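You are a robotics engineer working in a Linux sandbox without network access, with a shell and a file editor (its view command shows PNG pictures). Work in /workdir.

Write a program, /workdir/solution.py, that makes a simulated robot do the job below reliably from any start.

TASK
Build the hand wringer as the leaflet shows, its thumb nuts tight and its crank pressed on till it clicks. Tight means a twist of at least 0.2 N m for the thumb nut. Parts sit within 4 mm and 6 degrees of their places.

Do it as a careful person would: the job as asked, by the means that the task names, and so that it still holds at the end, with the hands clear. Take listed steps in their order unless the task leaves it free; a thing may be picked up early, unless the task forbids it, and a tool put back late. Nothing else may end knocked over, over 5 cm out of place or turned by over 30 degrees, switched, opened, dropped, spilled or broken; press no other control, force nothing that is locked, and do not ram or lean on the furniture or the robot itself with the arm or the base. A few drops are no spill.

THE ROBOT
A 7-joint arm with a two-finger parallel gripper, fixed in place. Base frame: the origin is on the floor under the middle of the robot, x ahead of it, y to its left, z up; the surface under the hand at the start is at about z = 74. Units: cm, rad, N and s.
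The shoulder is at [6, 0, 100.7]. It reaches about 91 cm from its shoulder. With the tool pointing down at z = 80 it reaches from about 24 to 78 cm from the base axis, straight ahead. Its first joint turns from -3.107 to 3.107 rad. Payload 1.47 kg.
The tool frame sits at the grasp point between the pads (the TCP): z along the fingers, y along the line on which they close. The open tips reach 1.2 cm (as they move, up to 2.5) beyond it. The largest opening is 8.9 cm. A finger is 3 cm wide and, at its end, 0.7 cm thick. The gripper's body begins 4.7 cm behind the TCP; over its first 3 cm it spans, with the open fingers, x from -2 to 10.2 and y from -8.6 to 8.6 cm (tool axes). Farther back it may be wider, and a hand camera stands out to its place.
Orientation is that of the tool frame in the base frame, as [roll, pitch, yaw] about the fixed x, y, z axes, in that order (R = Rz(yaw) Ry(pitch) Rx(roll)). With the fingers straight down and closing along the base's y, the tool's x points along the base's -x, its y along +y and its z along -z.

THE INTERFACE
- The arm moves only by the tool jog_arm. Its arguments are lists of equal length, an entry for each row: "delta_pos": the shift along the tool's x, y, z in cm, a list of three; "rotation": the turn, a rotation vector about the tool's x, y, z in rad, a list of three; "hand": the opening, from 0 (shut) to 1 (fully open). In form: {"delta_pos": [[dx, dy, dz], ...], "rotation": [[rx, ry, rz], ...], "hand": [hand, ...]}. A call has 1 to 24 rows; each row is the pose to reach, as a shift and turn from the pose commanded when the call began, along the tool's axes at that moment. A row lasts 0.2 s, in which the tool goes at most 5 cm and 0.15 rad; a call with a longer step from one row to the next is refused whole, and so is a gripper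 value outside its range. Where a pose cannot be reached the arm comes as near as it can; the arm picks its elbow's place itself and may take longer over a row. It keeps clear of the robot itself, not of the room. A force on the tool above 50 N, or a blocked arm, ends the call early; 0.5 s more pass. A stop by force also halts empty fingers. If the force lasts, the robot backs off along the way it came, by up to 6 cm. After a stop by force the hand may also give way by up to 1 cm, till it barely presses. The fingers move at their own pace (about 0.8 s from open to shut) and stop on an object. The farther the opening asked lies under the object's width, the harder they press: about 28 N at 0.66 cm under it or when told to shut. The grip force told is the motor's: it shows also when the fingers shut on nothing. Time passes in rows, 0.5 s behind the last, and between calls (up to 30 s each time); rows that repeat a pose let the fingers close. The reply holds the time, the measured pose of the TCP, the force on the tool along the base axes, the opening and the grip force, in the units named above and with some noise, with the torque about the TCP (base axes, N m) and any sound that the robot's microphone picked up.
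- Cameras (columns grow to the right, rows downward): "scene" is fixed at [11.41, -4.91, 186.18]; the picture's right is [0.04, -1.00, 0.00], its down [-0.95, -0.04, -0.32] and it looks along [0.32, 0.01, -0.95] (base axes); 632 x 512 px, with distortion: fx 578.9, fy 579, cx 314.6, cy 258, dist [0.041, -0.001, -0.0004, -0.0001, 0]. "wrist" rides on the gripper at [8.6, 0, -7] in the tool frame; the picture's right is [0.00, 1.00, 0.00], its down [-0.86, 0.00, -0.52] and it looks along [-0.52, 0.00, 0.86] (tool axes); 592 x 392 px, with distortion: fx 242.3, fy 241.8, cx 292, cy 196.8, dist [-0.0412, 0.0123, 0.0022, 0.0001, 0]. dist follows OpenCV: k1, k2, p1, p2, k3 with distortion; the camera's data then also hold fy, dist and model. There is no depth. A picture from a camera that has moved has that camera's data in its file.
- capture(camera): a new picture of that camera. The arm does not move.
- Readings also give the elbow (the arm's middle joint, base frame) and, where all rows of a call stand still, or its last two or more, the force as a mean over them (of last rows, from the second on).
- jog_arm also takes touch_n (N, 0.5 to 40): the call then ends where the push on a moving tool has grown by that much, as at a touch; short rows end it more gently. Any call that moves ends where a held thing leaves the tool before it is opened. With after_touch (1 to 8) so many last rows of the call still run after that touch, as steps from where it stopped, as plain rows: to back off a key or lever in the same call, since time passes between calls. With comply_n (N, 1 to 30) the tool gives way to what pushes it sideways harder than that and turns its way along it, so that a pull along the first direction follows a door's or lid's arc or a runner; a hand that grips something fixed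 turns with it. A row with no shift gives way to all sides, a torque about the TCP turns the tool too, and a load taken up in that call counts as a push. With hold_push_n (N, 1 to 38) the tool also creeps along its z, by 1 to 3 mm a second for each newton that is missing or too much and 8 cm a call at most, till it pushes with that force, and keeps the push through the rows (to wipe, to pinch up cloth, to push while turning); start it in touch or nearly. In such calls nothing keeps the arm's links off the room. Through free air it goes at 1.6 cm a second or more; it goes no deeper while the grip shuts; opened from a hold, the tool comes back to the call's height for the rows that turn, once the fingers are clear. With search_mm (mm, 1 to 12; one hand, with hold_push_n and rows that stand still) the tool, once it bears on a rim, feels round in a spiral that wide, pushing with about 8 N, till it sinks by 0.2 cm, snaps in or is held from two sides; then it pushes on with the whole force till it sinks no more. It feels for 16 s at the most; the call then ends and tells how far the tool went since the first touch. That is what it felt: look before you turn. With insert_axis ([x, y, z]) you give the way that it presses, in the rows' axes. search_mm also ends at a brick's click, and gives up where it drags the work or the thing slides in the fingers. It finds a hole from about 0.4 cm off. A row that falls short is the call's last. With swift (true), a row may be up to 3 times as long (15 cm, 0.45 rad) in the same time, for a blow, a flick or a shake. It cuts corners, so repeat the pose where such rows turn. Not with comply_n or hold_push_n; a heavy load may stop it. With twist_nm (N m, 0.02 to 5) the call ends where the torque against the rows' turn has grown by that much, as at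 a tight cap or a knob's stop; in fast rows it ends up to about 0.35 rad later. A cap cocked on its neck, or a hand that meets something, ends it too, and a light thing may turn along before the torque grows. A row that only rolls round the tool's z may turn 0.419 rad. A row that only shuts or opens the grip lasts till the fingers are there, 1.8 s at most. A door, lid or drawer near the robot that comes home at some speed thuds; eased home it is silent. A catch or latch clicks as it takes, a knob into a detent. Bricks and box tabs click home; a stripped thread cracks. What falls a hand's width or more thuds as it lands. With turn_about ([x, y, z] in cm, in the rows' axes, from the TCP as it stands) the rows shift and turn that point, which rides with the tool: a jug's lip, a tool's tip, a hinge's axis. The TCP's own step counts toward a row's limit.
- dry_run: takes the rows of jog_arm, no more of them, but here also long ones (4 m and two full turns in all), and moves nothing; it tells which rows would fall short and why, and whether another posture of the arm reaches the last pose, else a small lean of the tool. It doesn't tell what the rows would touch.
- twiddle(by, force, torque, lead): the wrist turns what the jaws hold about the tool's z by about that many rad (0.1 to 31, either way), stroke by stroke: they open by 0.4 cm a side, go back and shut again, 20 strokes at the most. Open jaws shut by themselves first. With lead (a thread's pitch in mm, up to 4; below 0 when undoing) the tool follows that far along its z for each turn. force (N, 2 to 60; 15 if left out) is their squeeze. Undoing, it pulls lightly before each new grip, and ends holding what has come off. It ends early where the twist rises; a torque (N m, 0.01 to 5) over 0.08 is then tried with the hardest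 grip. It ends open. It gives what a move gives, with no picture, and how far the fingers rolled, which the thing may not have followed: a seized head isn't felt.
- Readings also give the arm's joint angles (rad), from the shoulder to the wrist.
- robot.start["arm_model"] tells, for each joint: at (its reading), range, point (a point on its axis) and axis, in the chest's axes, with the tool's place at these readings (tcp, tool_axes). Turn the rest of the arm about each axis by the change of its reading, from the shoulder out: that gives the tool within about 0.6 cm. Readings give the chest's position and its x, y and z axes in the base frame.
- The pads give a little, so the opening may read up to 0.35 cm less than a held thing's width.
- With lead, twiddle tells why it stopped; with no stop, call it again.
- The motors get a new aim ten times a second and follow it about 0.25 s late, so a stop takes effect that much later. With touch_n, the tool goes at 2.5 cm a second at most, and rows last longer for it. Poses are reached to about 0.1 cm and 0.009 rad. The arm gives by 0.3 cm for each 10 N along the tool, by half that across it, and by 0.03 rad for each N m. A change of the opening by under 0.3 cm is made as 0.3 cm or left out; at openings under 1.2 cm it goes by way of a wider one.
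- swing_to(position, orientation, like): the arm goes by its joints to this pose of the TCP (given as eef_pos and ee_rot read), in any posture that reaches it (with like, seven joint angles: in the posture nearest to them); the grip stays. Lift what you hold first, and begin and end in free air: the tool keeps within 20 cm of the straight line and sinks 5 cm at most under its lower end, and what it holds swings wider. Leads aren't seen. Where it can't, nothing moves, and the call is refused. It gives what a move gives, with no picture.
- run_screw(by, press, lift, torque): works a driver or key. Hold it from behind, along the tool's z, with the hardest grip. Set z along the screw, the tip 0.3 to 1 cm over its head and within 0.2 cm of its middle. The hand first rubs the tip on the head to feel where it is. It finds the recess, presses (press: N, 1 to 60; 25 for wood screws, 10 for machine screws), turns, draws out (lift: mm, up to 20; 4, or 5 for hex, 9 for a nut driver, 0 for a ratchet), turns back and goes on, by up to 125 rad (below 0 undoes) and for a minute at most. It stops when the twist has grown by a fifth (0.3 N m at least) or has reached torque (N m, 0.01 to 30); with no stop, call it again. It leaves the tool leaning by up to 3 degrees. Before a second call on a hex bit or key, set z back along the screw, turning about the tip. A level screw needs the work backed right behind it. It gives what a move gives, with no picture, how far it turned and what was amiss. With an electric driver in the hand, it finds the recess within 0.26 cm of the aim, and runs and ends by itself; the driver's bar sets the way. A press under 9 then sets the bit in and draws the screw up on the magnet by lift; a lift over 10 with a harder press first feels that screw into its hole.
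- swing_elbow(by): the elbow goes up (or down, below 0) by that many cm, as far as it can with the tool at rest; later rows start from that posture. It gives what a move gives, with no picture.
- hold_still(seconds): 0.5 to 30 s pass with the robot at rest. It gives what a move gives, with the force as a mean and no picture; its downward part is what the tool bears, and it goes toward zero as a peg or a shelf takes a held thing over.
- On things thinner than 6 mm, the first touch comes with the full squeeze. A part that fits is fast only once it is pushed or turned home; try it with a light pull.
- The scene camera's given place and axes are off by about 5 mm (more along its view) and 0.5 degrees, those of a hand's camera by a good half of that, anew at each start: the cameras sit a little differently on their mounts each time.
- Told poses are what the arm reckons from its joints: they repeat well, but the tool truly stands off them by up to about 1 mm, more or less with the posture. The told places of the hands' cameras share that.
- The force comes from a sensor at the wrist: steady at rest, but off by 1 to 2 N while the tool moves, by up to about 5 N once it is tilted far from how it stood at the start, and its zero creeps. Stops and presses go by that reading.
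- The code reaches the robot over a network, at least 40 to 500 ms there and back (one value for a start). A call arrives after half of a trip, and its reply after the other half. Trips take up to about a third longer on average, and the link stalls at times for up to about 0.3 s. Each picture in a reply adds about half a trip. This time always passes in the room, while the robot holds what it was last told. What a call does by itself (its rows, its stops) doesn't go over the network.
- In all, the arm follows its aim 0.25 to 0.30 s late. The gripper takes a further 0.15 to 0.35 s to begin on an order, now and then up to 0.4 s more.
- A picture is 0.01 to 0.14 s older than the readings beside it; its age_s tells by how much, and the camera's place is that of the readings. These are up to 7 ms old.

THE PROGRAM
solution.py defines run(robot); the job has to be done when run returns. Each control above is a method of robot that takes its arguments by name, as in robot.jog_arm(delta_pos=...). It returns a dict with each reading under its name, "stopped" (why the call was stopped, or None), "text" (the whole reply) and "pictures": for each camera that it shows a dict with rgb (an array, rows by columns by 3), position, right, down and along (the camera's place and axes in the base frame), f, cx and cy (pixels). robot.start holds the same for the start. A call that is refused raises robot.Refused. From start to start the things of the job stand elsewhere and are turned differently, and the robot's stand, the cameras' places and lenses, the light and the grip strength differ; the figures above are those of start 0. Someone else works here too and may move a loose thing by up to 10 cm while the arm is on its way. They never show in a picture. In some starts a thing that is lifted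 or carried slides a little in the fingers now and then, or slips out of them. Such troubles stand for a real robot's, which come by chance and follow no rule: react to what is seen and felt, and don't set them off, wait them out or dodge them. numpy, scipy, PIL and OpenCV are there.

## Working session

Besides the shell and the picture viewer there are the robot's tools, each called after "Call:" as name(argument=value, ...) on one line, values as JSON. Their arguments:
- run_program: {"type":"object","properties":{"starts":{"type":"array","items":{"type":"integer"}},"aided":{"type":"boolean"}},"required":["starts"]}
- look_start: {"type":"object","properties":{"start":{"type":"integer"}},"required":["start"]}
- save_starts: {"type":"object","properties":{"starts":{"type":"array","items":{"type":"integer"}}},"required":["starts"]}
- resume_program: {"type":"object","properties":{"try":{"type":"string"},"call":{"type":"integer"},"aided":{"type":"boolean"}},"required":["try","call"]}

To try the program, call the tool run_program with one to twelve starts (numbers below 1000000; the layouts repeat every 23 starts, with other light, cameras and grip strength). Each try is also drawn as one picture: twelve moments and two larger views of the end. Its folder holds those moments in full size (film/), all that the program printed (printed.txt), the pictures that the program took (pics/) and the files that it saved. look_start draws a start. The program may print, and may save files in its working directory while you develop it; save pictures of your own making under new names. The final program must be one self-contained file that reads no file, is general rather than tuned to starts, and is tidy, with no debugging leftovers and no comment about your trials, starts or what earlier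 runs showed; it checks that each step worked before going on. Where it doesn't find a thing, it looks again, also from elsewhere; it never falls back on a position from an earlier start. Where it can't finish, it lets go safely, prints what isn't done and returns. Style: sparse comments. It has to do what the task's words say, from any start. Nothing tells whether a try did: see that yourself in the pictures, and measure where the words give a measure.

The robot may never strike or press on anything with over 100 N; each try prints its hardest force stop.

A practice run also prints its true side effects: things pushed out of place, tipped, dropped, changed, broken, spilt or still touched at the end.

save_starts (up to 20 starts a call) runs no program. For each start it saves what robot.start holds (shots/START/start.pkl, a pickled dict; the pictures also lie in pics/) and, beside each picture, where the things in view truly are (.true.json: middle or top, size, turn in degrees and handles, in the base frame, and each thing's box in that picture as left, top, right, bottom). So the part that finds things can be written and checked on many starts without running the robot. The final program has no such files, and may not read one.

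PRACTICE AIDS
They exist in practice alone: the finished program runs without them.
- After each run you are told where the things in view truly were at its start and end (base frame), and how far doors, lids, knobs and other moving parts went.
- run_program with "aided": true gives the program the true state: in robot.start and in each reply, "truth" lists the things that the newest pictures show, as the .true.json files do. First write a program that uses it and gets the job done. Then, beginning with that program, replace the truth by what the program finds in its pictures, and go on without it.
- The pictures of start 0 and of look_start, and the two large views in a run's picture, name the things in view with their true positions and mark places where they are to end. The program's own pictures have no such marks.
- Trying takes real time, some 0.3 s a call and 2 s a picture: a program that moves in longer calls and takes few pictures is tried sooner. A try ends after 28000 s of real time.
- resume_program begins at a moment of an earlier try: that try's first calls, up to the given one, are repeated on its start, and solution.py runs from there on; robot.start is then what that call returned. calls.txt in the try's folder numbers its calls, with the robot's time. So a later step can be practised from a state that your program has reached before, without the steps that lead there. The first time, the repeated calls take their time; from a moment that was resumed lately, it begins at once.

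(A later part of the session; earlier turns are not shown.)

```bash
cd /workdir && cat src/l_job.py
```

```text
ENDS, AXLE, PITCH, TIGHT = (-ROD_X, ROD_X), 7.1, 1.25, 0.3
RODS = ((-ROD_X, -ROD_Y), (ROD_X, ROD_Y), (-ROD_X, ROD_Y), (ROD_X, -ROD_Y))
# The leaflet's steps: each part with its seat in the bed's axes.
STEPS = [(kind, pose(place)) for kind, places in (
    (PAN, [(0, 0, BED_TOP)]),
    (PEDESTAL, [(x, 0, BED_TOP) for x in ENDS]),
    (DRIVE, [(0, 0, AXLE)]),
    (WOOD, [(x, 0, AXLE) for x in ENDS]),
    (IDLE, [(0, 0, 11.2)]),
    (PRESSURE, [(x, 0, 11.2) for x in ENDS]),
    (SPRING, [(x, y, 13.0) for x, y in RODS]),
    (BRIDGE, [(0, 0, 15.4)]),
    (NUT, [(x, y, 16.2) for x, y in RODS]),
    (CRANK, [(COLLAR, 0, AXLE)])) for place in places]
NUDGES = 0.12 * np.array([(0, 0), (0, 0), (1, 0), (-1, 0), (0, 1), (0, -1)])


class Job:
    def __init__(self, robot):
        self.robot, self.world = robot, World()
        self.arm = Arm(robot, self.world)
        self.sight = Sight(robot, self.arm, self.world)
        self.planner = Planner(self.arm, self.world)
        self.todo, self.origin, self.target, self.lost = list(STEPS), None, None, None
        self.drags = 0

    @property
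    def bed(self):
        return self.world.of(BED)[0]

    def build(self):
        self.sight.survey()
        self.choose_end()
        while self.todo:
            self.step(*self.todo[0])
            self.todo.pop(0)

    def choose_end(self):
        """Turns the bed's axes so that the crank comes to the end where there is more room for it."""
        crank = Thing(CRANK, pose(R=CRANK.rests[0]))
        options = []
        for T in (self.bed.T, self.bed.T @ pose(R=rz(math.pi))):
            wringer = World()
            wringer.things = [Thing(BED, T)] + [Thing(kind, T @ seat) for kind, seat in STEPS[:-1]]
            wringer.things += [t for t in self.world.things if t.kind in SCENERY]
            planner, hanging = Planner(self.arm, wringer), Thing(CRANK, T @ STEPS[-1][1])
            goals = planner.seat_goals(*STEPS[-1])
            puts = [(cost, planner.put(crank, grasp, width, goals))
                    for cost, grasp, width in grasps(crank) if suits(CRANK, grasp)]
            cost = min((cost + put.cost for cost, put in puts if put), default=20.0)
            options.append((cost + 3.0 * (planner.handle_grip(hanging) is None), T))
        self.world.move_bed(min(options, key=lambda option: option[0])[1])

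    def step(self, kind, seat):
        """Brings one part to its seat, starting over after a mishap."""
        self.planner.snags, why = [], "it cannot be turned the right way"
        for _ in range(10):
            try:
                self.target = None
                self.recover()
                if self.fetch(kind, seat):
                    return
            except Lost as lost:
                self.lost, why = lost.thing, lost
            except Trouble as trouble:
                self.planner.snags += [] if self.target is None else [self.target]
                why = trouble
        raise Failure(why)

    def recover(self):
        """Empties the hand, and looks for a part that has been lost."""
        arm, lost = self.arm, self.lost
        if arm.load:
            self.lay_aside()
        if lost:
            self.world.things.remove(lost)
            self.lost, self.world.dropped = None, True
            arm.line(moved(arm.aim, 4 * UP), step=1.0, rest=8)
            arm.grip(OPEN)
            self.sight.look_around(lost.kind, lost.middle)
            if len(self.world.of(lost.kind)) < lost.kind.count:
                self.sight.search([lost.kind])

    def find(self, kind):
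        """A loose part of this kind, freshly seen from close by."""
        def merit(thing):
            snags = sum(np.linalg.norm(T[:2, 3] - thing.middle[:2]) < 3 for T in self.planner.snags)
            return thing.score + 0.5 * (self.bed.beyond(thing.middle[:2]) < 0) - 0.3 * snags

        for _ in range(12):
            guess = max((t for t in self.world.loose() if t.kind is kind), key=merit, default=None)
            self.arm.grip(OPEN)
            if guess is None:
                self.sight.search([kind])
                continue
            thing = self.sight.look(guess)
            if thing:
                return thing
            if len(self.world.of(kind)) < kind.count:
                self.sight.look_around(kind, guess.middle)
        raise Trouble(f"the {kind.name} was not found")

    def fetch(self, kind, seat):
        """Takes a part to its seat; False if it, or a neighbour, first had to be set down elsewhere."""
        planner, thing = self.planner, self.find(kind)
        self.target = thing.T
        drag = kind is PAN and self.drags < 3 and planner.drag(thing)
        if drag:
            self.drag(*drag)
            return False
        plan = planner.plan(thing, planner.seat_goals(kind, seat), fitting=True)
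        if plan:
            self.pick(thing, plan[0])
            self.mount(seat, plan[1])
            return True
        gaps = {t: t.distance(apply(thing.T, kind.skin)).min() for t in self.world.loose() if t is not thing}
        options = []
        for mover in [thing] + sorted((t for t in gaps if gaps[t] < 4), key=gaps.get):
            plan = planner.relocation(mover)
            if plan:
                options.append((plan[0].cost + 4 * (mover is not thing and mover.kind.radius > 8), mover, *plan))
                if options[-1][0] < 5:
                    break
        if not options:
            raise Trouble(f"the {kind.name} cannot be gripped")
        _, mover, take, put = min(options, key=lambda option: option[0])
        self.pick(mover, take)
        self.set_down(put)
        planner.snags.append(self.target)
        return False

    def drag(self, T, shift):
        """Slides the pan from inside, away from what leaves no room for a finger beside it."""
        arm = self.arm
        self.drags += 1
        arm.travel(moved(T, 6 * UP))
        arm.grip(0)
        if arm.line(T, step=0.5, touch_n=4):
            arm.line(moved(T, shift), step=0.3, rest=1, touch_n=6)
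            arm.line(moved(arm.aim, -1.2 * unit(shift)))
        arm.line(moved(arm.aim, 6 * UP))

    def pick(self, thing, take):
        arm, name = self.arm, thing.kind.name
        T = self.target = thing.T @ take.grasp
        rise = UP * clear_of(thing, T, take.width)
        arm.grip(take.opening)
        arm.travel(moved(T, rise))
        if not self.sight.confirm(thing):
            raise Trouble(f"the {name} has been moved")
        T = thing.T @ take.grasp
        if arm.line(moved(T, 0.6 * UP), step=1.0, touch_n=5):
            arm.line(T, step=0.2, rest=1, touch_n=5)
        if arm.T[2, 3] < T[2, 3] + 0.25:
            arm.grip(0)
        if arm.opening or abs(arm.width - take.width) > 0.35:
            arm.grip(take.opening)
            arm.line(moved(T, rise), step=1.5)
            raise Trouble(f"the {name} was not gripped")
        off = inv(T) @ arm.T
        arm.load, arm.grasp = thing, take.grasp @ pose(off[:3, 3] * [1, 0, 1], ry(rotvec(off[:3, :3])[1]))
        self.origin = thing.T
        self.sight.memorise()
        arm.line(moved(arm.aim, rise), step=1.5)

    def set_down(self, put):
        arm = self.arm
        self.target = put.goal @ arm.grasp
        arm.travel(moved(self.target, 4 * UP))
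        self.sight.check_load(self.sight.snap())
        T = put.goal @ arm.grasp
        arm.line(moved(T, 4 * UP))
        if arm.line(moved(T, UP), step=0.5, touch_n=4):
            arm.line(moved(T, UP * (put.drop - 0.1)), step=0.15, touch_n=4)
        arm.release(put.opening)
        arm.line(moved(arm.aim, 6 * UP))

    def lay_aside(self):
        """Puts the held part down in the open; a long one goes back where it came from."""
        arm = self.arm
        goals = self.planner.rest_goals(arm.load)
        if arm.load.kind.radius > 8:
            goals.append(Goal(-2.0, self.origin, (0, 0.4), upward(4)))
        put = self.planner.put(arm.load, arm.grasp, arm.width, goals)
        if not put:
            raise Trouble(f"there is no place to put the {arm.load.kind.name} down")
        self.set_down(put)

    def line_up(self, seat, put, offset):
        """Measures the held part and the bed from `offset` off the seat; gives the way to put it there."""
        arm, load, searched = self.arm, self.arm.load, False
        for _ in range(4):
            self.target = put.goal @ arm.grasp
            arm.travel(moved(self.target, self.bed.T[:3, :3] @ offset))
            local = inv(self.bed.T) @ put.goal
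            view = self.sight.snap()
            known = self.sight.check_load(view)
            if not self.sight.track_bed([view]) and not searched:
                self.sight.find_bed()
                searched = True
            goals = self.planner.seat_goals(load.kind, seat)
            same = min(goals, key=lambda goal: apart(goal.pose, self.bed.T @ local)[1])
            put = (self.planner.put(load, arm.grasp, arm.width, [same])
                   or self.planner.put(load, arm.grasp, arm.width, goals))
            if not known or not put or (load.kind is NUT and not centred(arm.grasp, 0.45)):
                raise Trouble(f"the {load.kind.name} has slid in the fingers")
            far, angle = apart(moved(put.goal @ arm.grasp, self.bed.T[:3, :3] @ offset), arm.T)
            if far < 0.5 and angle < 0.05:
                return put
        raise Trouble(f"the {load.kind.name} cannot be lined up")

    def mount(self, seat, put):
        """Fits the held part at its seat, aiming a little differently after each miss."""
        arm, thing = self.arm, self.arm.load
        kind, rise = thing.kind, rise_for(thing.kind, seat)
        offset, across = (np.array([STAND_OFF, 0, 0]), [1, 2]) if kind is CRANK else (rise * UP, [0, 1])
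        fit = {CRANK: self.press_on, NUT: self.start_thread}.get(kind, self.lower)
        for shift in NUDGES:
            put = self.line_up(seat, put, offset)
            T = moved(put.goal @ arm.grasp, self.bed.T[:3, across] @ shift)
            if fit(T, seat, put.drop) and self.finish(seat, put):
                return
            back = self.bed.T[:3, :3] @ offset
            arm.line(moved(arm.aim, back * (1 - (arm.aim - T)[:3, 3] @ back / (back @ back))), step=1.0)
        raise Trouble(f"the {kind.name} does not go on")

    def finish(self, seat, put):
        """Lets the fitted part go and checks it; if it sits badly, takes it up again and gives False."""
        arm, thing = self.arm, self.arm.load
        kind, again = thing.kind, Take(0.0, arm.grasp, arm.width, put.opening)
        arm.release(put.opening)
        thing.seat = seat if kind is CRANK else inv(self.bed.T) @ put.goal
        thing.T = self.bed.T @ thing.seat
        if kind is NUT:
            self.screw_down(thing, again)
            return True
        arm.line(moved(arm.aim, unit(put.away) * max(6.0, np.linalg.norm(put.away))), step=2.0)
        if kind is CRANK:
            self.hang(thing)
            return True
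        seen = self.sight.check_seat(thing)
        if seen and fits(seen.T, thing.T):
            return True
        thing.seat = None
        if not seen:
            raise Lost(thing)
        thing.T = seen.T
        self.pick(thing, again)
        return False

    def lower(self, T, seat, drop):
        """Lowers the held part to `drop` over the tool pose T, following where it is pushed aside."""
        arm, kind, meet = self.arm, self.arm.load.kind, ROD_TOP - seat[2, 3]
        # Blocks that come down on a roller's shaft keep outward, off its shoulder.
        outward = 0.1 * np.sign(seat[0, 3]) * self.bed.T[:3, 0] * (kind in (WOOD, PRESSURE))
        legs, push = [(1.0, 1.0, outward), (-0.3, 0.12, outward)], 6
        if kind in THREADED:
            legs, push = [(meet + 0.4, 0.3, 0), (meet - 0.7, 0.12, 0)] + legs, 9
        drift = np.zeros(3)
        for tries in range(5):
            if tries:
                self.wiggle(0.3 if kind is BRIDGE else 0.2)
            for height, step, aside in legs:
                goal = moved(T, UP * max(height, drop or height) + aside + drift)
                if (arm.aim - goal)[2, 3] > 0.05 and not arm.line(goal, step=step, rest=1, touch_n=push):
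                    break
            left, push = (arm.T - T)[2, 3], 6
            drift += (arm.T - arm.aim)[:3, 3] * [1, 1, 0]
            if left < drop + 0.35 or np.linalg.norm(drift) > 0.5:
                break
        # A part that is well onto its rods may be left to fall the last bit.
        return left < drop + 0.35 or (kind in THREADED and left < min(drop + 0.9, meet - 1.6))

    def wiggle(self, depth):
        """Lets a part that has caught on an edge sink by `depth` while it is moved to and fro in all directions."""
        arm, middle, poses = self.arm, pose(self.arm.load.middle), []
        for i in range(46):
            shift = 0.25 * math.sin(0.7 * i) * flat(0.27 * i) + UP * (0.05 - (depth + 0.05) * i / 45)
            poses.append(middle @ pose(shift, rz(0.008 * math.sin(0.42 * i))) @ inv(middle) @ arm.T)
        arm.rows(poses)

    def start_thread(self, T, seat, _):
        """Sets the held nut on its rod's tip and gives it a quarter turn; False if it does not get there."""
        arm, meet = self.arm, ROD_TOP - seat[2, 3]
        axis = pose((T @ inv(arm.grasp))[:3, 3])
        if not arm.line(moved(T, UP * (meet + 0.4)), rest=2, touch_n=5):
            return False
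        if arm.line(moved(T, UP * (meet - 0.6)), step=0.06, touch_n=3):
            return False
        arm.rows([axis @ pose(-UP * 0.1 * PITCH * a / (2 * math.pi), rz(-a)) @ inv(axis) @ arm.aim
                  for a in np.arange(0.1, 1.55, 0.1)])
        arm.line(moved(arm.aim, -0.2 * UP), step=0.05, touch_n=3)
        return True

    def screw_down(self, nut, take):
        """Runs a started nut down to its seat, till it is both felt to be tight and seen to be down."""
        arm = self.arm
        for _ in range(3):
            home = nut.T @ take.grasp
            home = pose([*nut.middle[:2], home[2, 3]], downward(heading(-home[:3, 0])))
            tight = self.tighten(home, np.clip((arm.aim - home)[2, 3], 0.0, 1.0))
            arm.grip(take.opening)
            arm.line(moved(arm.aim, 6 * UP), step=2.0)
            seen = self.sight.check_seat(nut)
            if tight and (not seen or (seen.T - nut.T)[2, 3] < 0.5):
                return
            if not seen:
                raise Lost(nut)
            arm.travel(moved(home, 2.5 * UP))
            arm.line(moved(home, 0.3 * UP), touch_n=5)
        raise Failure("a thumb nut does not come tight")

    def tighten(self, home, left):
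        """Turns the nut that stands `left` over its seat; True once the twist has risen to TIGHT."""
        arm = self.arm
        arm.line(moved(home, left * UP))
        for _ in range(4):
            arm.twiddle(31, torque=TIGHT, lead=PITCH)
            if "rose to the torque" in arm.stopped or "on nothing" in arm.stopped:
                break
            left = max(0.0, left - arm.reply["fingers rolled"] * 0.1 * PITCH / (2 * math.pi))
            arm.line(moved(arm.aim, UP * (left - (arm.aim - home)[2, 3])), rest=1, touch_n=5)
        return "rose to the torque" in arm.stopped

    def press_on(self, T, *_):
        """Pushes the held crank onto the stub; True at the click."""
        arm, out = self.arm, self.bed.T[:3, 0]
        arm.line(moved(T, 1.8 * out), rest=2)
        idle = arm.force @ out
        for left in np.arange(1.6, -1.3, -0.2):
            arm.line(moved(T, left * out), rest=3)
            if "snap" in arm.heard or "click" in arm.heard:
                arm.line(moved(arm.T, 0.03 * out))
                return True
            if arm.force @ out - idle > (8 if left > 0.7 else 30):
                break
        return False

    def hang(self, crank):
        """Closes the fingers on the crank's handle, which shows that it is on and makes it hang straight."""
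        arm, T = self.arm, self.planner.handle_grip(crank)
        arm.grip(7.3)
        if T is None or not arm.get_to(moved(T, 8 * UP)):
            return
        if arm.line(T, step=0.5, touch_n=4):
            arm.grip(0)
        felt = arm.width > 1.0
        arm.grip(max(3.5, arm.opening))
        arm.line(moved(T, 8 * UP), step=1.0)
        if not felt:
            raise Lost(crank)

    def leave(self):
        """Lets go of whatever is still held and lifts the hand clear."""
        arm = self.arm
        with contextlib.suppress(Trouble):
            if arm.load:
                self.lay_aside()
        with contextlib.suppress(Trouble):
            if arm.load:
                arm.line(moved(arm.aim, UP * (TABLE - arm.aim[2, 3])), step=0.5, touch_n=4)
        arm.release(max(arm.opening, arm.width + 1.4 * (arm.opening == 0)))
        G, _ = arm.gate(arm.aim, TABLE + ROD_TOP + 12)
        arm.line(moved(arm.aim, 8 * UP) if G is None else G)


def run(robot):
    job = Job(robot)
    try:
        job.build()
    except (Trouble, Failure, robot.Refused) as why:
        print(f"Not done ({why}): " + ", ".join(kind.name for kind, _ in job.todo))
    job.leave()
```

```bash
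cd /workdir && cat src/a_base.py src/c_shape.py src/d_kinds.py
```

```text
import collections
import contextlib
import copy
import functools
import itertools
import math

import cv2
import numpy as np
from scipy import ndimage
from scipy.spatial.transform import Rotation

UP = np.array([0.0, 0.0, 1.0])
TABLE, BOARD, BED_TOP = 74.0, 0.9, 2.1
ROD_X, ROD_Y, ROD_TOP, COLLAR = 11.5, 3.0, 17.05, 15.1
OPEN = 8.88
CAMERA = np.array([8.625, 0.0, -7.0])
CAMERA_TILT = 0.5434


class Trouble(Exception):
    """An attempt did not work."""


class Failure(Exception):
    """A step cannot be done."""


def unit(v):
    v = np.asarray(v, float)
    return v / (np.linalg.norm(v, axis=-1, keepdims=True) + 1e-12)


def wrap(a, period=2 * math.pi):
    return (a + period / 2) % period - period / 2


def turn(w):
    return cv2.Rodrigues(np.asarray(w, float))[0]


def rotvec(R):
    return Rotation.from_matrix(R).as_rotvec()


def rx(a):
    return turn([a, 0, 0])


def ry(a):
    return turn([0, a, 0])


def rz(a):
    return turn([0, 0, a])


def pose(p=(0, 0, 0), R=None):
    T = np.eye(4)
    T[:3, 3] = p
    if R is not None:
        T[:3, :3] = R
    return T


def inv(T):
    return pose(-T[:3, :3].T @ T[:3, 3], T[:3, :3].T)


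def apply(T, X):
    return np.asarray(X, float) @ T[:3, :3].T + T[:3, 3]


def moved(T, d):
    return pose(T[:3, 3] + d, T[:3, :3])


def between(A, B, f):
    return pose(A[:3, 3] + f * (B[:3, 3] - A[:3, 3]), A[:3, :3] @ turn(f * rotvec(A[:3, :3].T @ B[:3, :3])))


def apart(A, B):
    return np.linalg.norm(A[:3, 3] - B[:3, 3]), np.linalg.norm(rotvec(A[:3, :3].T @ B[:3, :3]))


def heading(v):
    return math.atan2(v[1], v[0])


def flat(a):
    return np.array([math.cos(a), math.sin(a), 0.0])


def downward(yaw, lean=0.0):
    """Tool axes with the camera facing `yaw` and the fingers leaning that way by `lean`."""
    return rz(yaw) @ ry(-lean) @ np.diag([-1.0, 1.0, -1.0])


LENS = pose(CAMERA, ry(-CAMERA_TILT) @ rz(math.pi / 2))


class Shape:
    """A part's edges, round outlines and solids, in its own axes."""

    def __init__(self, step=0.3):
        self.step = step
        self.points, self.tangents = np.zeros((0, 3)), np.zeros((0, 3))
        self.cones, self.boxes, self.rounds = [], [], []

    def add(self, points, tangents):
        self.points = np.vstack([self.points, points])
        self.tangents = np.vstack([self.tangents, np.broadcast_to(tangents, points.shape)])

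    def fractions(self, length):
        n = max(2, int(length / self.step + 0.37))
        return ((np.arange(n) + 0.7) / (n + 0.4))[:, None]

    def line(self, a, b):
        a, b = np.array(a, float), np.array(b, float)
        self.add(a + (b - a) * self.fractions(np.linalg.norm(b - a)), unit(b - a))

    def ring(self, centre, axis, radius, start=0.0, sweep=2 * math.pi, n=24):
        u, v = np.eye(3)[(axis + 1) % 3], np.eye(3)[(axis + 2) % 3]
        a = (start + sweep * (np.arange(n) + 0.5) / n)[:, None]
        self.add(centre + radius * (np.cos(a) * u + np.sin(a) * v), np.cos(a) * v - np.sin(a) * u)

    def outline(self, corners, z):
        for a, b in zip(corners, corners[1:] + corners[:1]):
            self.line((*a, z), (*b, z))

    def prism(self, corners, lo, hi):
        self.outline(corners, lo)
        self.outline(corners, hi)
        for c in corners:
            self.line((*c, lo), (*c, hi))

    def box(self, lo, hi):
        self.boxes.append((np.array(lo, float), np.array(hi, float)))

    def rod(self, centre, axis, lo, hi, radius, end_radius=None, rings=(0, 1)):
        ends = [np.array(centre, float) + np.eye(3)[axis] * t for t in (lo, hi)]
        radii = (radius, end_radius or radius)
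        f = self.fractions(hi - lo)
        self.cones.append((ends[0] + (ends[1] - ends[0]) * f, axis, radii[0] + (radii[1] - radii[0]) * f))
        self.rounds.append((np.array(centre, float), axis, lo, hi, sum(radii) / 2))
        for i in rings:
            self.ring(ends[i], axis, radii[i], n=24 if radius > 0.6 else 12)

    def edges(self, eye):
        """Points and tangents of all edges, with the outlines of round solids as seen from `eye`."""
        points, tangents = [self.points], [self.tangents]
        for spine, axis, radius in self.cones:
            a = np.eye(3)[axis]
            d = (eye - spine[0]) * (1 - a)
            s = np.minimum(radius / (np.linalg.norm(d) + 1e-9), 1.0)
            d = unit(d)
            side = np.cross(a, d)
            for sign in (-1, 1):
                points.append(spine + radius * (s * d + sign * np.sqrt(1 - s * s) * side))
                tangents.append(np.broadcast_to(a, spine.shape))
        return np.vstack(points), np.vstack(tangents)

    def entry(self, X, D, grow=0.0):
        """The least t >= 0 at which each ray X + t D is inside a solid; inf if it never is."""
        D = np.where(np.abs(D) < 1e-9, 1e-9, D)
        X = np.broadcast_to(X, D.shape)
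        best = np.full(len(D), np.inf)
        for lo, hi in self.boxes:
            g = np.maximum(grow, (lo - hi) * 0.45)
            a, b = (lo - g - X) / D, (hi + g - X) / D
            near, far = np.maximum(np.minimum(a, b).max(1), 0), np.maximum(a, b).min(1)
            best = np.where(near < far, np.minimum(best, near), best)
        for centre, axis, lo, hi, radius in self.rounds:
            Y = X - centre
            i, j = (axis + 1) % 3, (axis + 2) % 3
            A = D[:, i] ** 2 + D[:, j] ** 2
            B = D[:, i] * Y[:, i] + D[:, j] * Y[:, j]
            root = np.sqrt(np.maximum(B * B - A * (Y[:, i] ** 2 + Y[:, j] ** 2 - (radius + grow) ** 2), 0))
            a, b = (lo - grow - Y[:, axis]) / D[:, axis], (hi + grow - Y[:, axis]) / D[:, axis]
            near = np.maximum(np.maximum(np.minimum(a, b), (-B - root) / A), 0)
            far = np.minimum(np.maximum(a, b), (-B + root) / A)
            best = np.where(near < far, np.minimum(best, near), best)
        return best

    def distance(self, X):
        """Distance of points from the solids, negative inside."""
        best = np.full(len(X), np.inf)
        for lo, hi in self.boxes:
            d = np.maximum(lo - X, X - hi)
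            best = np.minimum(best, np.linalg.norm(np.maximum(d, 0), axis=1) + np.minimum(d.max(1), 0))
        for centre, axis, lo, hi, radius in self.rounds:
            Y = X - centre
            a = np.maximum(lo - Y[:, axis], Y[:, axis] - hi)
            r = np.hypot(Y[:, (axis + 1) % 3], Y[:, (axis + 2) % 3]) - radius
            best = np.minimum(best, np.hypot(np.maximum(a, 0), np.maximum(r, 0)) + np.minimum(np.maximum(a, r), 0))
        return best


def rectangle(x, y):
    return [(-x, -y), (x, -y), (x, y), (-x, y)]


# The closing direction (None: any across the part's axis), the width, and where the fingertips may go:
# spots on the part, with shifts across the fingers and along them.
Grip = collections.namedtuple("Grip", "across width spots sideways deeper", defaults=((0.0,), (0.0,)))


class Kind(Shape):
    """A kind of part: its shape, colours, ways of lying, like turns and places to grip."""

    def __init__(self, name, count, colours, step, axis=None):
        super().__init__(step)
        self.name, self.count, self.colours, self.axis = name, count, colours.split(), axis
        self.rests, self.twins, self.grips = [np.eye(3)], [np.eye(3), rz(math.pi)], []
        self.lookalike, self.berth = None, 0.0

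    def hull(self):
        points = [np.array(list(itertools.product(*zip(lo, hi)))) for lo, hi in self.boxes]
        rims = Shape()
        for centre, axis, lo, hi, radius in self.rounds:
            for t in (lo, hi):
                rims.ring(centre + np.eye(3)[axis] * t, axis, radius, start=-math.pi / 16, n=16)
        return np.vstack(points + [rims.points])

    def middle(self):
        return (self.hull.min(0) + self.hull.max(0)) / 2

    def radius(self):
        return np.linalg.norm(self.hull - self.middle, axis=1).max()

    def skin(self):
        return np.vstack([self.hull, self.edges(np.array([70.0, 80.0, 90.0]))[0][::3]])

    def marrow(self):
        X = self.middle + np.ptp(self.hull, axis=0) * (np.random.default_rng(0).random((1500, 3)) - 0.5)
        return X[self.distance(X) < -0.18][:120]

    def resting(self, R, xy, level):
        """The pose with axes R whose middle is over xy and whose lowest point is at `level`."""
        return pose([*(np.asarray(xy[:2]) - (R @ self.middle)[:2]), level - (self.hull @ R[2]).min()], R)


def make_bed():
    k = Kind("bed", 1, "green", 0.6)
    k.box((-14.5, -6.5, 0), (14.5, 6.5, 2.0))
    k.outline(rectangle(14.43, 6.45), 2.0)
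    k.outline(rectangle(9.37, 3.17), 2.36)
    k.outline(rectangle(9.11, 2.91), 2.36)
    for x, y in rectangle(ROD_X, ROD_Y):
        k.rod((x, y, 0), 2, 2.0, ROD_TOP, 0.4, rings=(1,))
    return k


def make_pan():
    k = Kind("drip pan", 1, "pale", 0.5)
    k.box((-8.98, -2.82, 0), (8.98, 2.82, 1.52))
    k.outline(rectangle(8.98, 2.79), 0)
    k.outline(rectangle(8.98, 2.79), 1.52)
    k.outline(rectangle(8.7, 2.58), 1.52)
    k.grips = [Grip(1, 5.6, [(0, 0, 0.7)], (0.0, 1.5))]
    return k


def make_block(name, colour, height, grooves):
    k = Kind(name, 2, colour, 0.3)
    k.box((-1.08, -4.15, 0), (1.08, 4.15, height))
    k.prism(rectangle(1.08, 4.17), 0, height)
    for z, side in itertools.product((0, height), (-1, 1)):
        k.ring((0, side * ROD_Y, z), 2, 0.44, n=12)
        if z in grooves:
            k.line((-1.08, side * 0.56, z), (1.08, side * 0.56, z))
    for z, x in itertools.product(grooves, (-1.08, 1.08)):
        k.ring((x, 0, z), 0, 0.56, math.pi * (z > 0), math.pi, n=6)
    k.rests += [ry(math.pi / 2), rx(math.pi / 2)]
    depths = sorted({round(z, 1) for z in (height - 0.7, height - 1.3, height / 2, 0.7)})
    k.grips = [Grip(0, 2.2, [(0, y, z) for y in (0, -1.3, 1.3, -2.6, 2.6) for z in depths]),
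               Grip(1, 8.25, [(0, 0, z) for z in depths], (0.0, -0.7, 0.7), (0.0, 0.6))]
    return k


def make_pedestal():
    k = make_block("pedestal block", "green", 4.93, [4.93])
    k.rests.append(ry(math.pi))
    k.lookalike = pose((0, 0, 4.93), ry(math.pi))
    return k


def make_wood():
    k = make_block("wooden block", "brown", 4.03, [0, 4.03])
    k.twins += [rx(math.pi), ry(math.pi)]
    return k


def make_pressure():
    k = make_block("pressure block", "red", 1.72, [0])
    k.box((-1.03, -1.27, 1.03), (1.03, 1.27, 3.51))
    k.prism(rectangle(1.03, 1.25), 1.72, 3.51)
    k.grips.append(Grip(0, 2.15, [(0, 0, 2.3)]))
    return k


def make_roller(name, colour, end):
    k = Kind(name, 1, colour, 0.5, axis=0)
    k.rod((0, 0, 0), 0, -9.68, 9.68, 2.0)
    k.rod((0, 0, 0), 0, -10.15, 10.15, 0.8, rings=())
    k.rod((0, 0, 0), 0, -12.87, end, 0.5)
    k.grips = [Grip(None, 4.0, [(0, 0, 0)], (1.5, 0.0), (1.0,))]
    return k


def make_drive():
    k = make_roller("drive roller", "pale", 16.2)
    k.rod((0, 0, 0), 0, 14.28, COLLAR, 0.85)
    k.twins, k.lookalike = [np.eye(3)], pose(R=rz(math.pi))
    return k


def make_idle():
    return make_roller("idle roller", "tan", 12.87)


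def make_bridge():
    k = Kind("bridge", 1, "red", 0.4)
    half = [(10.4, -1.5), (10.4, -4.18), (12.6, -4.18), (12.6, 4.18), (10.4, 4.18), (10.4, 1.5)]
    k.prism(half + [(-x, -y) for x, y in half], 0.08, 0.76)
    k.prism(rectangle(7.42, 0.65), 0.76, 2.52)
    k.box((-12.6, -1.5, 0), (12.6, 1.5, 0.8))
    k.box((10.4, -4.2, 0), (12.6, 4.2, 0.8))
    k.box((-12.6, -4.2, 0), (-10.4, 4.2, 0.8))
    k.box((-7.5, -0.7, 0), (7.5, 0.7, 2.6))
    for x, y in rectangle(ROD_X, ROD_Y):
        k.ring((x, y, 0.76), 2, 0.45, n=12)
    k.grips = [Grip(1, 1.4, [(0, 0, z) for z in (1.1, 1.5, 1.9, 2.2)])]
    return k


def make_spring():
    k = Kind("spring", 4, "black", 0.2, axis=2)
    k.rod((0, 0, 0), 2, 0, 2.25, 0.72)
    k.rests.append(ry(math.pi / 2))
    k.twins = [np.eye(3), rx(math.pi)]
    k.grips = [Grip(across, width, [(0, 0, 1.15)], (0.0, -0.5, 0.5, -1.0, 1.0), (0.0, 0.45))
               for across, width in ((None, 1.5), (2, 2.3))]
    return k


def make_nut():
    k = Kind("thumb nut", 4, "brass", 0.2, axis=2)
    k.rod((0, 0, 0), 2, 0.43, 1.54, 1.28)
    k.rod((0, 0, 0), 2, 0, 0.43, 0.84, rings=(0,))
    for z in (0, 1.54):
        k.ring((0, 0, z), 2, 0.38, n=12)
    k.rests += [ry(math.pi / 2), ry(math.pi)]
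    k.grips = [Grip(None, 2.6, [(0, 0, 1.0)], (0.0, -0.5, 0.5, -1.0, 1.0), (0.0, 0.45))]
    k.twins, k.lookalike = [np.eye(3)], pose((0, 0, 1.54), ry(math.pi))
    return k


def make_crank():
    k = Kind("crank", 1, "red brown", 0.25)
    k.rod((0, 0, 0), 0, 0, 1.83, 1.06)
    k.ring((0, 0, 0), 0, 0.61, n=12)
    k.box((0.92, -0.7, -4.6), (1.52, 0.7, 0))
    for x, y in itertools.product((0.92, 1.52), (-0.7, 0.7)):
        k.line((x, y, -0.9), (x, y, -3.9))
    k.rod((0, 0, -4.6), 0, 0.84, 1.56, 0.95)
    k.rod((0, 0, -4.6), 0, 1.7, 3.0, 0.75, 0.88, rings=())
    k.rod((0, 0, -4.6), 0, 3.0, 4.5, 0.88, 1.0, rings=())
    k.rod((0, 0, -4.6), 0, 4.5, 6.0, 1.0, 1.05, rings=())
    k.rod((0, 0, -4.6), 0, 6.0, 6.47, 0.86, rings=(1,))
    k.rests = [rx(math.pi / 2), rx(-math.pi / 2)]
    k.grips = [Grip(2, 6.7, [(x, 0, -2.27) for x in (1.8, 2.2)], deeper=(0.67,)),
               Grip(0, 5.63, [(3.655, 0, -4.6)], deeper=(0.67, -0.05))]
    k.twins = [np.eye(3)]
    return k


def make_leaflet():
    k = Kind("leaflet", 1, "pale", 0.8)
    k.box((0, -21, 0), (0.4, 21, 29.7))
    for y, z in ((-21, 0.2), (21, 29.7)):
        k.line((0, -21, z), (0, 21, z))
        k.line((0, y, 0), (0, y, 29.7))
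    k.rests, k.twins, k.berth = [ry(math.pi / 6)], [np.eye(3)], 1.0
    return k


def make_fingers():
    """The outline of the open fingers, in the tool's axes."""
    k = Kind("fingers", 1, "black", 0.1)
    k.box((-2, -5, -8), (3, 5, -4.7))
    for side in (-1, 1):
        k.line((1.56, side * 4.7, 1.01), (1.56, side * 5.1, 1.01))
        k.line((1.1, side * 4.39, 0.97), (-1.1, side * 4.39, 0.97))
        k.line((-1.3, side * 4.39, 0.8), (-1.3, side * 4.39, -1.2))
        k.line((1.56, side * 5.15, 1.0), (1.56, side * 5.15, 0.0))
    return k


def make_board(name, half_width, pegs=(), chocks=()):
    k = Kind(name, 1, "wood", 0.8)
    k.box((-17, -half_width, 0), (17, half_width, BOARD))
    k.outline(rectangle(17, half_width), BOARD)
    for y in pegs:
        k.rod((2.5, y, 0), 2, BOARD, BOARD + 1.0, 0.25, rings=(1,))
        k.twins, k.lookalike = [np.eye(3)], pose(R=rz(math.pi))
    studs = [(2.5, y) for y in pegs] + [corner for x in (6, 8) for y in chocks for corner in rectangle(x, y)]
    k.studs = np.array([(x, y, BOARD + 0.4) for x, y in studs])
    return k


BED, PAN, BRIDGE, CRANK, LEAFLET = make_bed(), make_pan(), make_bridge(), make_crank(), make_leaflet()
PEDESTAL, WOOD, PRESSURE = make_pedestal(), make_wood(), make_pressure()
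DRIVE, IDLE, SPRING, NUT = make_drive(), make_idle(), make_spring(), make_nut()
FINGERS = make_fingers()
BOARDS = [make_board("roller board", 15, chocks=(3, 6, 10, 13)),
          make_board("parts board", 13, pegs=(-8.7, -2.9, 2.9, 8.7))]
SCENERY = [LEAFLET] + BOARDS
PARTS = [BRIDGE, DRIVE, IDLE, PAN, PEDESTAL, WOOD, PRESSURE, CRANK, NUT, SPRING]


class Thing:
    def __init__(self, kind, T):
        self.kind, self.T = kind, T
        self.score, self.evidence, self.seat = 0.0, 0.0, None

    @property
    def middle(self):
        return apply(self.T, self.kind.middle)

    def distance(self, X):
        return self.kind.distance(apply(inv(self.T), X))

    def beyond(self, xy):
        """How far points lie outside the footprint of a board or the bed."""
        return (np.abs((xy - self.T[:2, 3]) @ self.T[:2, :2]) - self.kind.boxes[0][1][:2]).max(-1)

    def entry(self, X, D, grow=0.0):
        back = inv(self.T)
        return self.kind.entry(apply(back, X), D @ back[:3, :3].T, grow)

    def clashes(self, other):
        if np.linalg.norm(self.middle - other.middle) > self.kind.radius + other.kind.radius:
            return False
        return any(b.distance(apply(a.T, a.kind.marrow)).min() < -0.15 for a, b in ((self, other), (other, self)))
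```

```bash
cd /workdir && cat src/i_arm.py src/j_sight.py
```

```text
class Lost(Trouble):
    """The held part left the fingers."""

    def __init__(self, thing):
        super().__init__(f"the {thing.kind.name} slipped out of the fingers")
        self.thing = thing


class NoWay(Trouble):
    """The arm cannot get to a pose."""


class Arm:
    """Moves the hand, keeping it and its load clear of what is known."""

    def __init__(self, robot, world):
        self.robot, self.world, self.kin = robot, world, Kinematics(robot.start)
        self.load, self.grasp = None, None
        self.read(robot.start)
        self.aim = self.T
        self.opening = 0.0 if self.reply["gripper_force"] > 10 else min(OPEN, self.width)

    def read(self, reply):
        self.reply = reply
        self.T = pose(reply["eef_pos"], Rotation.from_euler("xyz", reply["ee_rot"]).as_matrix())
        self.q, self.width = np.array(reply["joint angles"]), reply["grip_width"]
        self.force = np.array(reply.get("mean force", reply["ft_force"]))
        self.stopped, self.heard = reply["stopped"] or "", str(reply.get("heard", ""))
        if self.load:
            self.load.T = self.T @ inv(self.grasp)

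    def after(self, reply, goal):
        self.read(reply)
        fell_short = apart(self.T, goal)[0] > 0.3 + 0.04 * np.linalg.norm(self.force)
        self.aim = self.T if self.stopped or fell_short else goal
        if self.load and ("left the tool" in self.stopped or (self.opening == 0 and self.width < 0.5)):
            lost, self.load = self.load, None
            raise Lost(lost)
        return not self.stopped

    def rows(self, poses, **options):
        """Runs through the poses; False if something stopped the tool."""
        for i in range(0, len(poses), 24):
            steps = [inv(self.aim) @ T for T in poses[i:i + 24]]
            reply = self.robot.jog_arm(delta_pos=[D[:3, 3].tolist() for D in steps],
                                       rotation=[rotvec(D[:3, :3]).tolist() for D in steps],
                                       hand=[self.opening / OPEN] * len(steps), **options)
            if not self.after(reply, poses[i:i + 24][-1]):
                return False
        return True

    def line(self, T, step=3.0, rest=0, **options):
        start, (far, angle) = self.aim, apart(self.aim, T)
        n = int(max(far / step, angle / 0.12)) + 1
        done = self.rows([between(start, T, (i + 1) / n) for i in range(n)] + [T] * rest, **options)
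        if "as far along" in self.stopped:
            self.aim = between(start, T, (self.T - start)[:3, 3] @ (T - start)[:3, 3] / (far * far + 1e-9))
        return done

    def grip(self, opening):
        if min(OPEN, opening) != self.opening:
            self.opening = min(OPEN, opening)
            self.rows([self.aim] * 3)

    def release(self, opening):
        self.load = None
        self.grip(opening)

    def twiddle(self, by, **options):
        self.load = None
        self.read(self.robot.twiddle(by=by, **options))
        self.aim, self.opening = self.T, self.width

    def bulk(self, T, q=None):
        """The hand at T, with its load and forearm, as balls."""
        balls = [placed(T, hand_balls(round(self.width, 1)))]
        if self.load:
            balls.append(specks(apply(T @ inv(self.grasp), self.load.kind.skin)))
        if q is not None:
            balls.append(self.kin.links(q))
        return np.vstack(balls)

    def room(self, T, q=None):
        return self.world.clearance(self.bulk(T, q), skip=[self.load])

    def can_stand(self, T):
        q = self.kin.solve(T, self.q)
        return q is not None and self.room(T, q) >= 2.0

    @staticmethod
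    def stations(A, B):
        far, angle = apart(A, B)
        return [between(A, B, f) for f in np.linspace(0, 1, int(max(far / 2.5, angle / 0.12)) + 2)]

    def clear_line(self, A, B, margin):
        needed = min(margin, self.room(A) - 0.15, self.room(B) - 0.15)
        return all(self.room(T) >= needed for T in self.stations(A, B)[1:-1])

    def steer(self, T):
        """Goes straight to T: fast in the open, feeling its way near things."""
        poses = self.stations(self.aim, T)
        near = np.array([self.room(P) < 2.0 for P in poses])
        for careful, leg in itertools.groupby(zip(near[:-1] | near[1:], poses[1:]), lambda pair: pair[0]):
            if not self.rows([P for _, P in leg], **({"touch_n": 12} if careful else {})):
                self.line(moved(self.aim, 1.5 * unit((poses[0] - poses[-1])[:3, 3])), step=0.5)
                raise NoWay("the way was blocked")

    def gate(self, T, height):
        """A pose at `height` or more over T, drawn in or out as far as needed, and its joints."""
        inward = -unit((T[:3, 3] - self.kin.shoulder) * [1, 1, 0])
        for margin, pull in itertools.product((0.3, 0.08), (0, 3, -3, 6, -6, 10, 15)):
            G = moved(T, UP * max(0.0, height - T[2, 3]) + inward * pull)
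            q = self.kin.solve(G, self.q, margin)
            if q is not None and self.clear_line(T, G, 1.0):
                return G, q
        return None, None

    def sweep(self, a, b):
        """Waypoints for going by the joints from a to b; None if that passes close to anything."""
        n = int(np.abs(b - a).max() / 0.05) + 2
        path = [a + (b - a) * f for f in np.linspace(0, 1, n)]
        poses = [self.kin.forward(q)[0] for q in path]
        if any(self.world.headroom(self.bulk(T, q)) < 0 or self.room(T, q) < 3.0 for T, q in zip(poses, path)):
            return None
        for pieces in range(1, 6):
            marks = np.linspace(0, n - 1, pieces + 1).round().astype(int)
            if all(self.bow(poses[i:j + 1]) < 9 for i, j in zip(marks, marks[1:])):
                break
        return [(poses[i], path[i]) for i in marks[1:]]

    @staticmethod
    def bow(poses):
        X = np.array([T[:3, 3] for T in poses])
        sag = min(X[0, 2], X[-1, 2]) - X[:, 2].min()
        return max(np.linalg.norm(X - np.linspace(X[0], X[-1], len(X)), axis=1).max(), 3 * sag)

    def swing(self, T, q, halvings=2):
        try:
            reply = self.robot.swing_to(position=T[:3, 3].tolist(), like=q.tolist(),
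                                        orientation=Rotation.from_matrix(T[:3, :3]).as_euler("xyz").tolist())
        except self.robot.Refused as why:
            if halvings:
                half = (self.q + q) / 2
                self.swing(self.kin.forward(half)[0], half, halvings - 1)
                self.swing(T, q, halvings - 1)
            elif self.clear_line(self.aim, T, 2.0):
                self.steer(T)
            else:
                raise NoWay(f"a swing was refused: {why}")
            return
        if not self.after(reply, T):
            raise NoWay(f"a swing was stopped: {self.stopped}")

    def travel(self, T):
        """Goes to T through free air."""
        q = self.kin.stretch(T, self.q)
        if q is None:
            raise NoWay("a pose is out of reach")
        if np.abs(q - self.q).max() > 0.9 or apart(self.aim, T)[0] > 18 or not self.clear_line(self.aim, T, 2.0):
            self.cross(T)
        for _ in range(2):
            if apart(self.aim, self.T)[0] > 0.25:
                self.aim = self.T
            if max(apart(self.aim, T)) > 0.005:
                self.steer(T)
        if apart(self.T, T)[0] > 0.5:
            raise NoWay("the arm fell short")

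    def get_to(self, T):
        try:
            self.travel(T)
        except NoWay:
            return False
        return True

    def cross(self, T):
        for height in np.arange(min(self.aim[2, 3], T[2, 3]), TABLE + 45, 3.0):
            (A, _), (B, b) = self.gate(self.aim, height), self.gate(T, height)
            if A is None or B is None:
                continue
            stops = self.sweep(self.kin.descend(A, self.q, self.q, 0.0, True), b)
            if stops:
                if apart(self.aim, A)[0] > 0.01:
                    self.steer(A)
                for stop in stops[:-1] + [(B, b)]:
                    self.swing(*stop)
                return
        raise NoWay("there is no free way")


def eye_pose(target, yaw, tilt, distance):
    """The tool pose that shows `target` from `distance`, the camera facing `yaw` and tilted up by `tilt`."""
    R = downward(yaw, tilt - CAMERA_TILT)
    ray = flat(yaw) * math.sin(tilt - 0.1) - UP * math.cos(tilt - 0.1)
    return pose(np.asarray(target) - distance * ray - R @ CAMERA, R)


def fits(T, seat):
    return all(np.less(apart(T, seat), (0.33, 0.1)))


class Sight:
    """Takes pictures with the hand's camera and keeps the world up to date."""

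    def __init__(self, robot, arm, world):
        self.robot, self.arm, self.world = robot, arm, world
        self.mount, self.tone, self.searches = np.eye(4), None, 0
        self.recent, self.likenesses, self.grasp = [], [], None
        self.shift = np.array(robot.start["pictures"]["wrist"]["position"]) - apply(arm.T, CAMERA)
        scene = robot.start["pictures"]["scene"]
        eye, along = np.array(scene["position"]), np.array(scene["along"])
        self.centre = eye + along * (TABLE - eye[2]) / along[2]

    def snap(self):
        view = View(self.robot.capture(camera="wrist")["pictures"]["wrist"], self.mount, self.shift)
        view.hide_hand(self.arm.width)
        if self.tone is not None:
            view.colours = colour_maps(view.rgb, self.tone)
        if self.arm.load:
            self.arm.load.T = view.tool @ inv(self.arm.grasp)
        return view

    def outward(self, point):
        return heading(point - self.arm.kin.shoulder)

    def visit(self, poses, most=99):
        """Pictures from those of the poses that the arm can get to."""
        views = []
        for T in poses:
            if len(views) < most and self.arm.can_stand(T) and self.arm.get_to(T):
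                views.append(self.snap())
        return views

    def sweep(self, radius, height, degrees):
        angles = self.outward(self.centre) + np.radians(degrees)
        if wrap(self.outward(self.arm.T[:3, 3]) - angles.mean()) > 0:
            angles = angles[::-1]
        foot = np.r_[self.arm.kin.shoulder[:2], TABLE]
        return self.visit(eye_pose(foot + flat(a) * radius, a + math.pi, 0.0, height) for a in angles)

    def survey(self):
        """Calibrates the hand's camera and finds everything on the table."""
        world = self.world
        self.arm.grip(OPEN)
        views = self.sweep(53, 40, (-48, -24, 0, 24, 48))
        if len(views) < 3:
            raise Trouble("the table cannot be looked over")
        hand_view = copy.copy(views[0])
        hand_view.rgb = np.sort([v.rgb for v in views], axis=0)[-2]
        hand_view.free = np.ones_like(hand_view.free)
        place_camera(hand_view)
        calibrate(hand_view, [], [], [], (3, 2, 1.5))
        self.tone = table_tone(views)
        for view in views:
            view.hide_hand(OPEN)
            view.colours = colour_maps(view.rgb, self.tone)
        self.find_leaflet(views)
        world.detect(views, [BED] + BOARDS, self.centre, 70)
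        while not world.of(BED):
            self.search([BED])
        bed = world.of(BED)[0]
        facing = self.outward(bed.middle) + math.pi
        near = self.visit(eye_pose(bed.T[:3, 3] + 6 * UP, facing + a, 0.35, 31) for a in (-1.9, 0, 1.9))
        calibrate(hand_view, [bed], views + near, world.things, (4, 3, 2, 2, 1.5, 1.5))
        for kinds in (PARTS[:4], PARTS[4:]):
            world.detect(views, kinds, self.centre, 70)

    def find_leaflet(self, views):
        pictures = [reply["pictures"]["scene"] for reply in (self.robot.start, self.robot.capture(camera="scene"))]
        scenes = [View(picture, np.eye(4), 0) for picture in pictures]
        for view in scenes:
            view.colours = colour_maps(view.rgb, table_tone(scenes))
        for group in (scenes, views):
            if not self.world.of(LEAFLET):
                self.world.detect(group, [LEAFLET], self.centre, 60)

    def search(self, kinds):
        """Looks over the whole table again, from other places each time."""
        self.searches += 1
        if self.searches > 8:
            raise Trouble(f"the {kinds[0].name} is nowhere to be seen")
        radius, height = ((45, 33), (62, 33), (53, 40), (38, 35))[(self.searches - 1) % 4]
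        views = self.sweep(radius, height, np.arange(-60, 61, 20) + (7, -7, 0)[self.searches % 3])
        if views:
            self.world.detect(views, kinds, self.centre, 85)

    def viewpoints(self, thing, distance):
        """Tool poses round a thing, those first from which most of it shows."""
        X = apply(thing.T, thing.kind.marrow[:40])
        others = [t for t in self.world.things if t is not thing and t is not self.arm.load]
        options = []
        for rank, (turned, tilt) in enumerate(((0.7, 0.45), (-0.7, 0.45), (1.3, 0.35), (-1.3, 0.35), (0.0, 0.35),
                                               (0.0, 0.0), (0.9, -0.15), (-0.9, -0.15), (0.0, -0.3), (0.0, -0.55))):
            T = eye_pose(thing.middle, self.outward(thing.middle) + math.pi + turned, tilt, distance)
            hidden = np.any([t.entry(X, apply(T, CAMERA) - X) < 1 for t in others], axis=0).mean()
            options.append((0.05 * rank + hidden, T))
        return [T for _, T in sorted(options, key=lambda option: option[0])]

    def close_views(self, thing):
        distance = 21 + 0.6 * max(0.0, thing.kind.radius - 5)
        self.recent = self.visit(self.viewpoints(thing, distance) + self.viewpoints(thing, distance + 9), 2)
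        return self.recent

    def look(self, thing):
        """Looks closely at a loose thing and its neighbours; gives it as it lies now, or None."""
        world, kind = self.world, thing.kind
        views = self.close_views(thing)
        near = {t.kind for t in world.loose() if t.distance(thing.middle[None])[0] < 10 + kind.radius}
        for group, radius in ((PARTS[:4], 13), (PARTS[4:], 8 + 0.5 * kind.radius)):
            kinds = [k for k in group if k in near or k is kind or len(world.of(k)) < k.count]
            if kinds and views:
                world.detect(views, kinds, thing.middle, radius, close=True)
        if thing in world.things:
            world.things.remove(thing)
        thing = self.nearest(kind, thing.middle, 4.0)
        if thing and views and kind.radius < 8:
            world.try_leaning(thing, views)
        return thing

    def nearest(self, kind, point, within):
        found = [(np.linalg.norm((t.middle - point)[:2]), t) for t in self.world.loose() if t.kind is kind]
        return min((f for f in found if f[0] < within), key=lambda f: f[0], default=(0, None))[1]

    def look_around(self, kind, point):
        """Looks for a part that has gone from near `point`."""
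        foot = np.r_[point[:2], TABLE]
        options = ((0.8, 0.3), (-0.8, 0.3), (0.0, 0.0), (0.0, -0.35), (0.8, -0.2), (-0.8, -0.2))
        views = self.visit((eye_pose(foot, self.outward(foot) + math.pi + a, tilt, 34) for a, tilt in options), 3)
        if views:
            self.world.detect(views, [kind], foot, 22)

    def refit(self, thing, views, firm, higher=0.0):
        """A copy of the thing, fitted to the pictures and scored; None if too little of it is in view."""
        others = [t for t in self.world.things if t is not thing]
        guess = Thing(thing.kind, moved(thing.T, higher * UP))
        refine(guess, views, others, firm, (4, 3, 2, 1.5, 1.5))
        return guess if judge(guess, views, others) else None

    def confirm(self, thing):
        """Fits a part to one more picture; False if it is not where it was seen."""
        view, firm = self.snap(), firmness(0.1, 0.01, spin=0.03)
        now = self.refit(thing, [view], firm)
        if now and now.score < 0.2:
            return False
        thing.T = (self.refit(thing, self.recent + [view], firm) or thing).T
        return True

    def check_seat(self, thing):
        """A part that was just let go, as the pictures show it; None if it is not to be seen there."""
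        for look in (lambda: [self.snap()], lambda: self.close_views(thing)):
            views, seen = look(), None
            self.track_bed(views)
            for higher in (0.0, 0.6, 1.2):
                guess = self.refit(thing, views, firmness(0.15, 0.05, 0.25), higher)
                if guess and guess.score > (seen.score + 0.05 if seen else 0.2):
                    seen = guess
                if seen and fits(seen.T, thing.T):
                    return seen
        return seen

    def memorise(self):
        """Fits the gripped part to a picture and learns the edges that it shows."""
        view, load = self.snap(), self.arm.load
        refine(load, [view], [], slackness(view.tool, 0.06, 0.06, 0.02), (3, 2, 1.5))
        self.grasp = self.arm.grasp = inv(load.T) @ view.tool
        self.likenesses = [(kind, share / (edges_met(view, Thing(kind, load.T)) + 3))
                           for kind, share in ((likeness(view, load, self.world.things), 0.7), (load.kind, 0.3))]

    def check_load(self, view):
        """Measures how the held part has slid in the fingers; False if that cannot be made out."""
        load, (x, y, z) = self.arm.load, view.tool[:3, :3].T
        load.T = view.tool @ inv(self.grasp)
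        pads, angle = apply(view.tool, (0, 0, 1.5)), min(0.4, 1.5 / load.kind.radius)
        pivot = np.r_[np.cross(y, load.middle - pads), y]
        aside, deeper, fall = (np.r_[d, 0, 0, 0] for d in (x, z, unit(y * y[2] - UP)))
        fine = lattice((aside, 0.2, 13), (deeper, 0.2, 13), (pivot, angle / 4, 13))
        guesses = []
        for spans in ((), ((pivot, angle, 41), (fall, 0.15, 5)), ((fall, 1.0, 41), (pivot, angle / 3, 13)),
                      ((aside, 0.4, 11), (deeper, 0.4, 11), (pivot, angle / 2, 15)),
                      ((aside, 1.0, 17), (deeper, 1.0, 17), (pivot, angle, 13))):
            guess = Thing(self.likenesses[0][0], load.T)
            if spans:
                leap(guess, [view], [], lattice(*spans), 34)
                leap(guess, [view], [], fine, 8, 0.75)
            refine(guess, [view], [], slackness(view.tool, 0.1, 0.2, 0.03), (3, 2, 1.5, 1.5))
            guess.score = sum(weight * edges_met(view, Thing(kind, guess.T)) for kind, weight in self.likenesses)
            slide = np.linalg.norm(apply(guess.T @ inv(load.T), pads) - pads)
            guess.evidence = guess.score - 0.08 * slide - 0.6 * apart(guess.T, load.T)[1] - 0.05 * bool(spans)
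            guesses.append(guess)
        best = max(guesses, key=lambda guess: guess.evidence)
        load.score = best.score
        if best.score < 0.33:
            return False
        load.T, self.arm.grasp = best.T, inv(best.T) @ view.tool
        if best is not guesses[0]:
            self.grasp = self.arm.grasp
        return True

    def track_bed(self, views):
        """Fits the bed to new pictures; False if they do not show it where it was."""
        seen = self.refit(self.world.of(BED)[0], views, firmness(0.04, 1e-4, 0.04, 0.002))
        if not seen or seen.score < 0.25:
            return False
        self.world.move_bed(seen.T)
        return True

    def find_bed(self):
        """Finds the bed again, with what is built on it, looking past the held part."""
        world, here = self.world, self.arm.aim
        if self.track_bed(self.visit((moved(here, here[:3, 1] * side + 5 * UP) for side in (12, -12)), 1)):
            return
        bed = world.of(BED)[0]
        foot = bed.T[:3, 3]
        poses = ((eye_pose(foot, self.outward(foot) + math.pi + a, 0.2, 40), side) for a, side in
                 ((-1.0, 16), (-1.0, -16), (1.0, 16), (1.0, -16), (0.0, 16), (0.0, -16)))
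        views = self.visit((T @ pose((0, side, 0)) for T, side in poses), 4)
        built = [t for t in world.things if t.seat is not None]
        rest = [t for t in world.things if t is not bed and t not in built and t is not self.arm.load]
        best = Thing(BED, bed.T)
        for guess in [best] + list(world.guess(views, [BED], foot, 16, False, [])):
            if guess.T[:3, 0] @ bed.T[:3, 0] < 0:
                guess.T = guess.T @ pose(R=rz(math.pi))
            for _ in range(2):
                world.settle(guess, views, rest + [Thing(t.kind, guess.T @ t.seat) for t in built], False)
            best = max(best, guess, key=lambda t: t.evidence)
        if best.score < 0.25:
            raise Trouble("the bed is not to be seen")
        world.move_bed(best.T)
```

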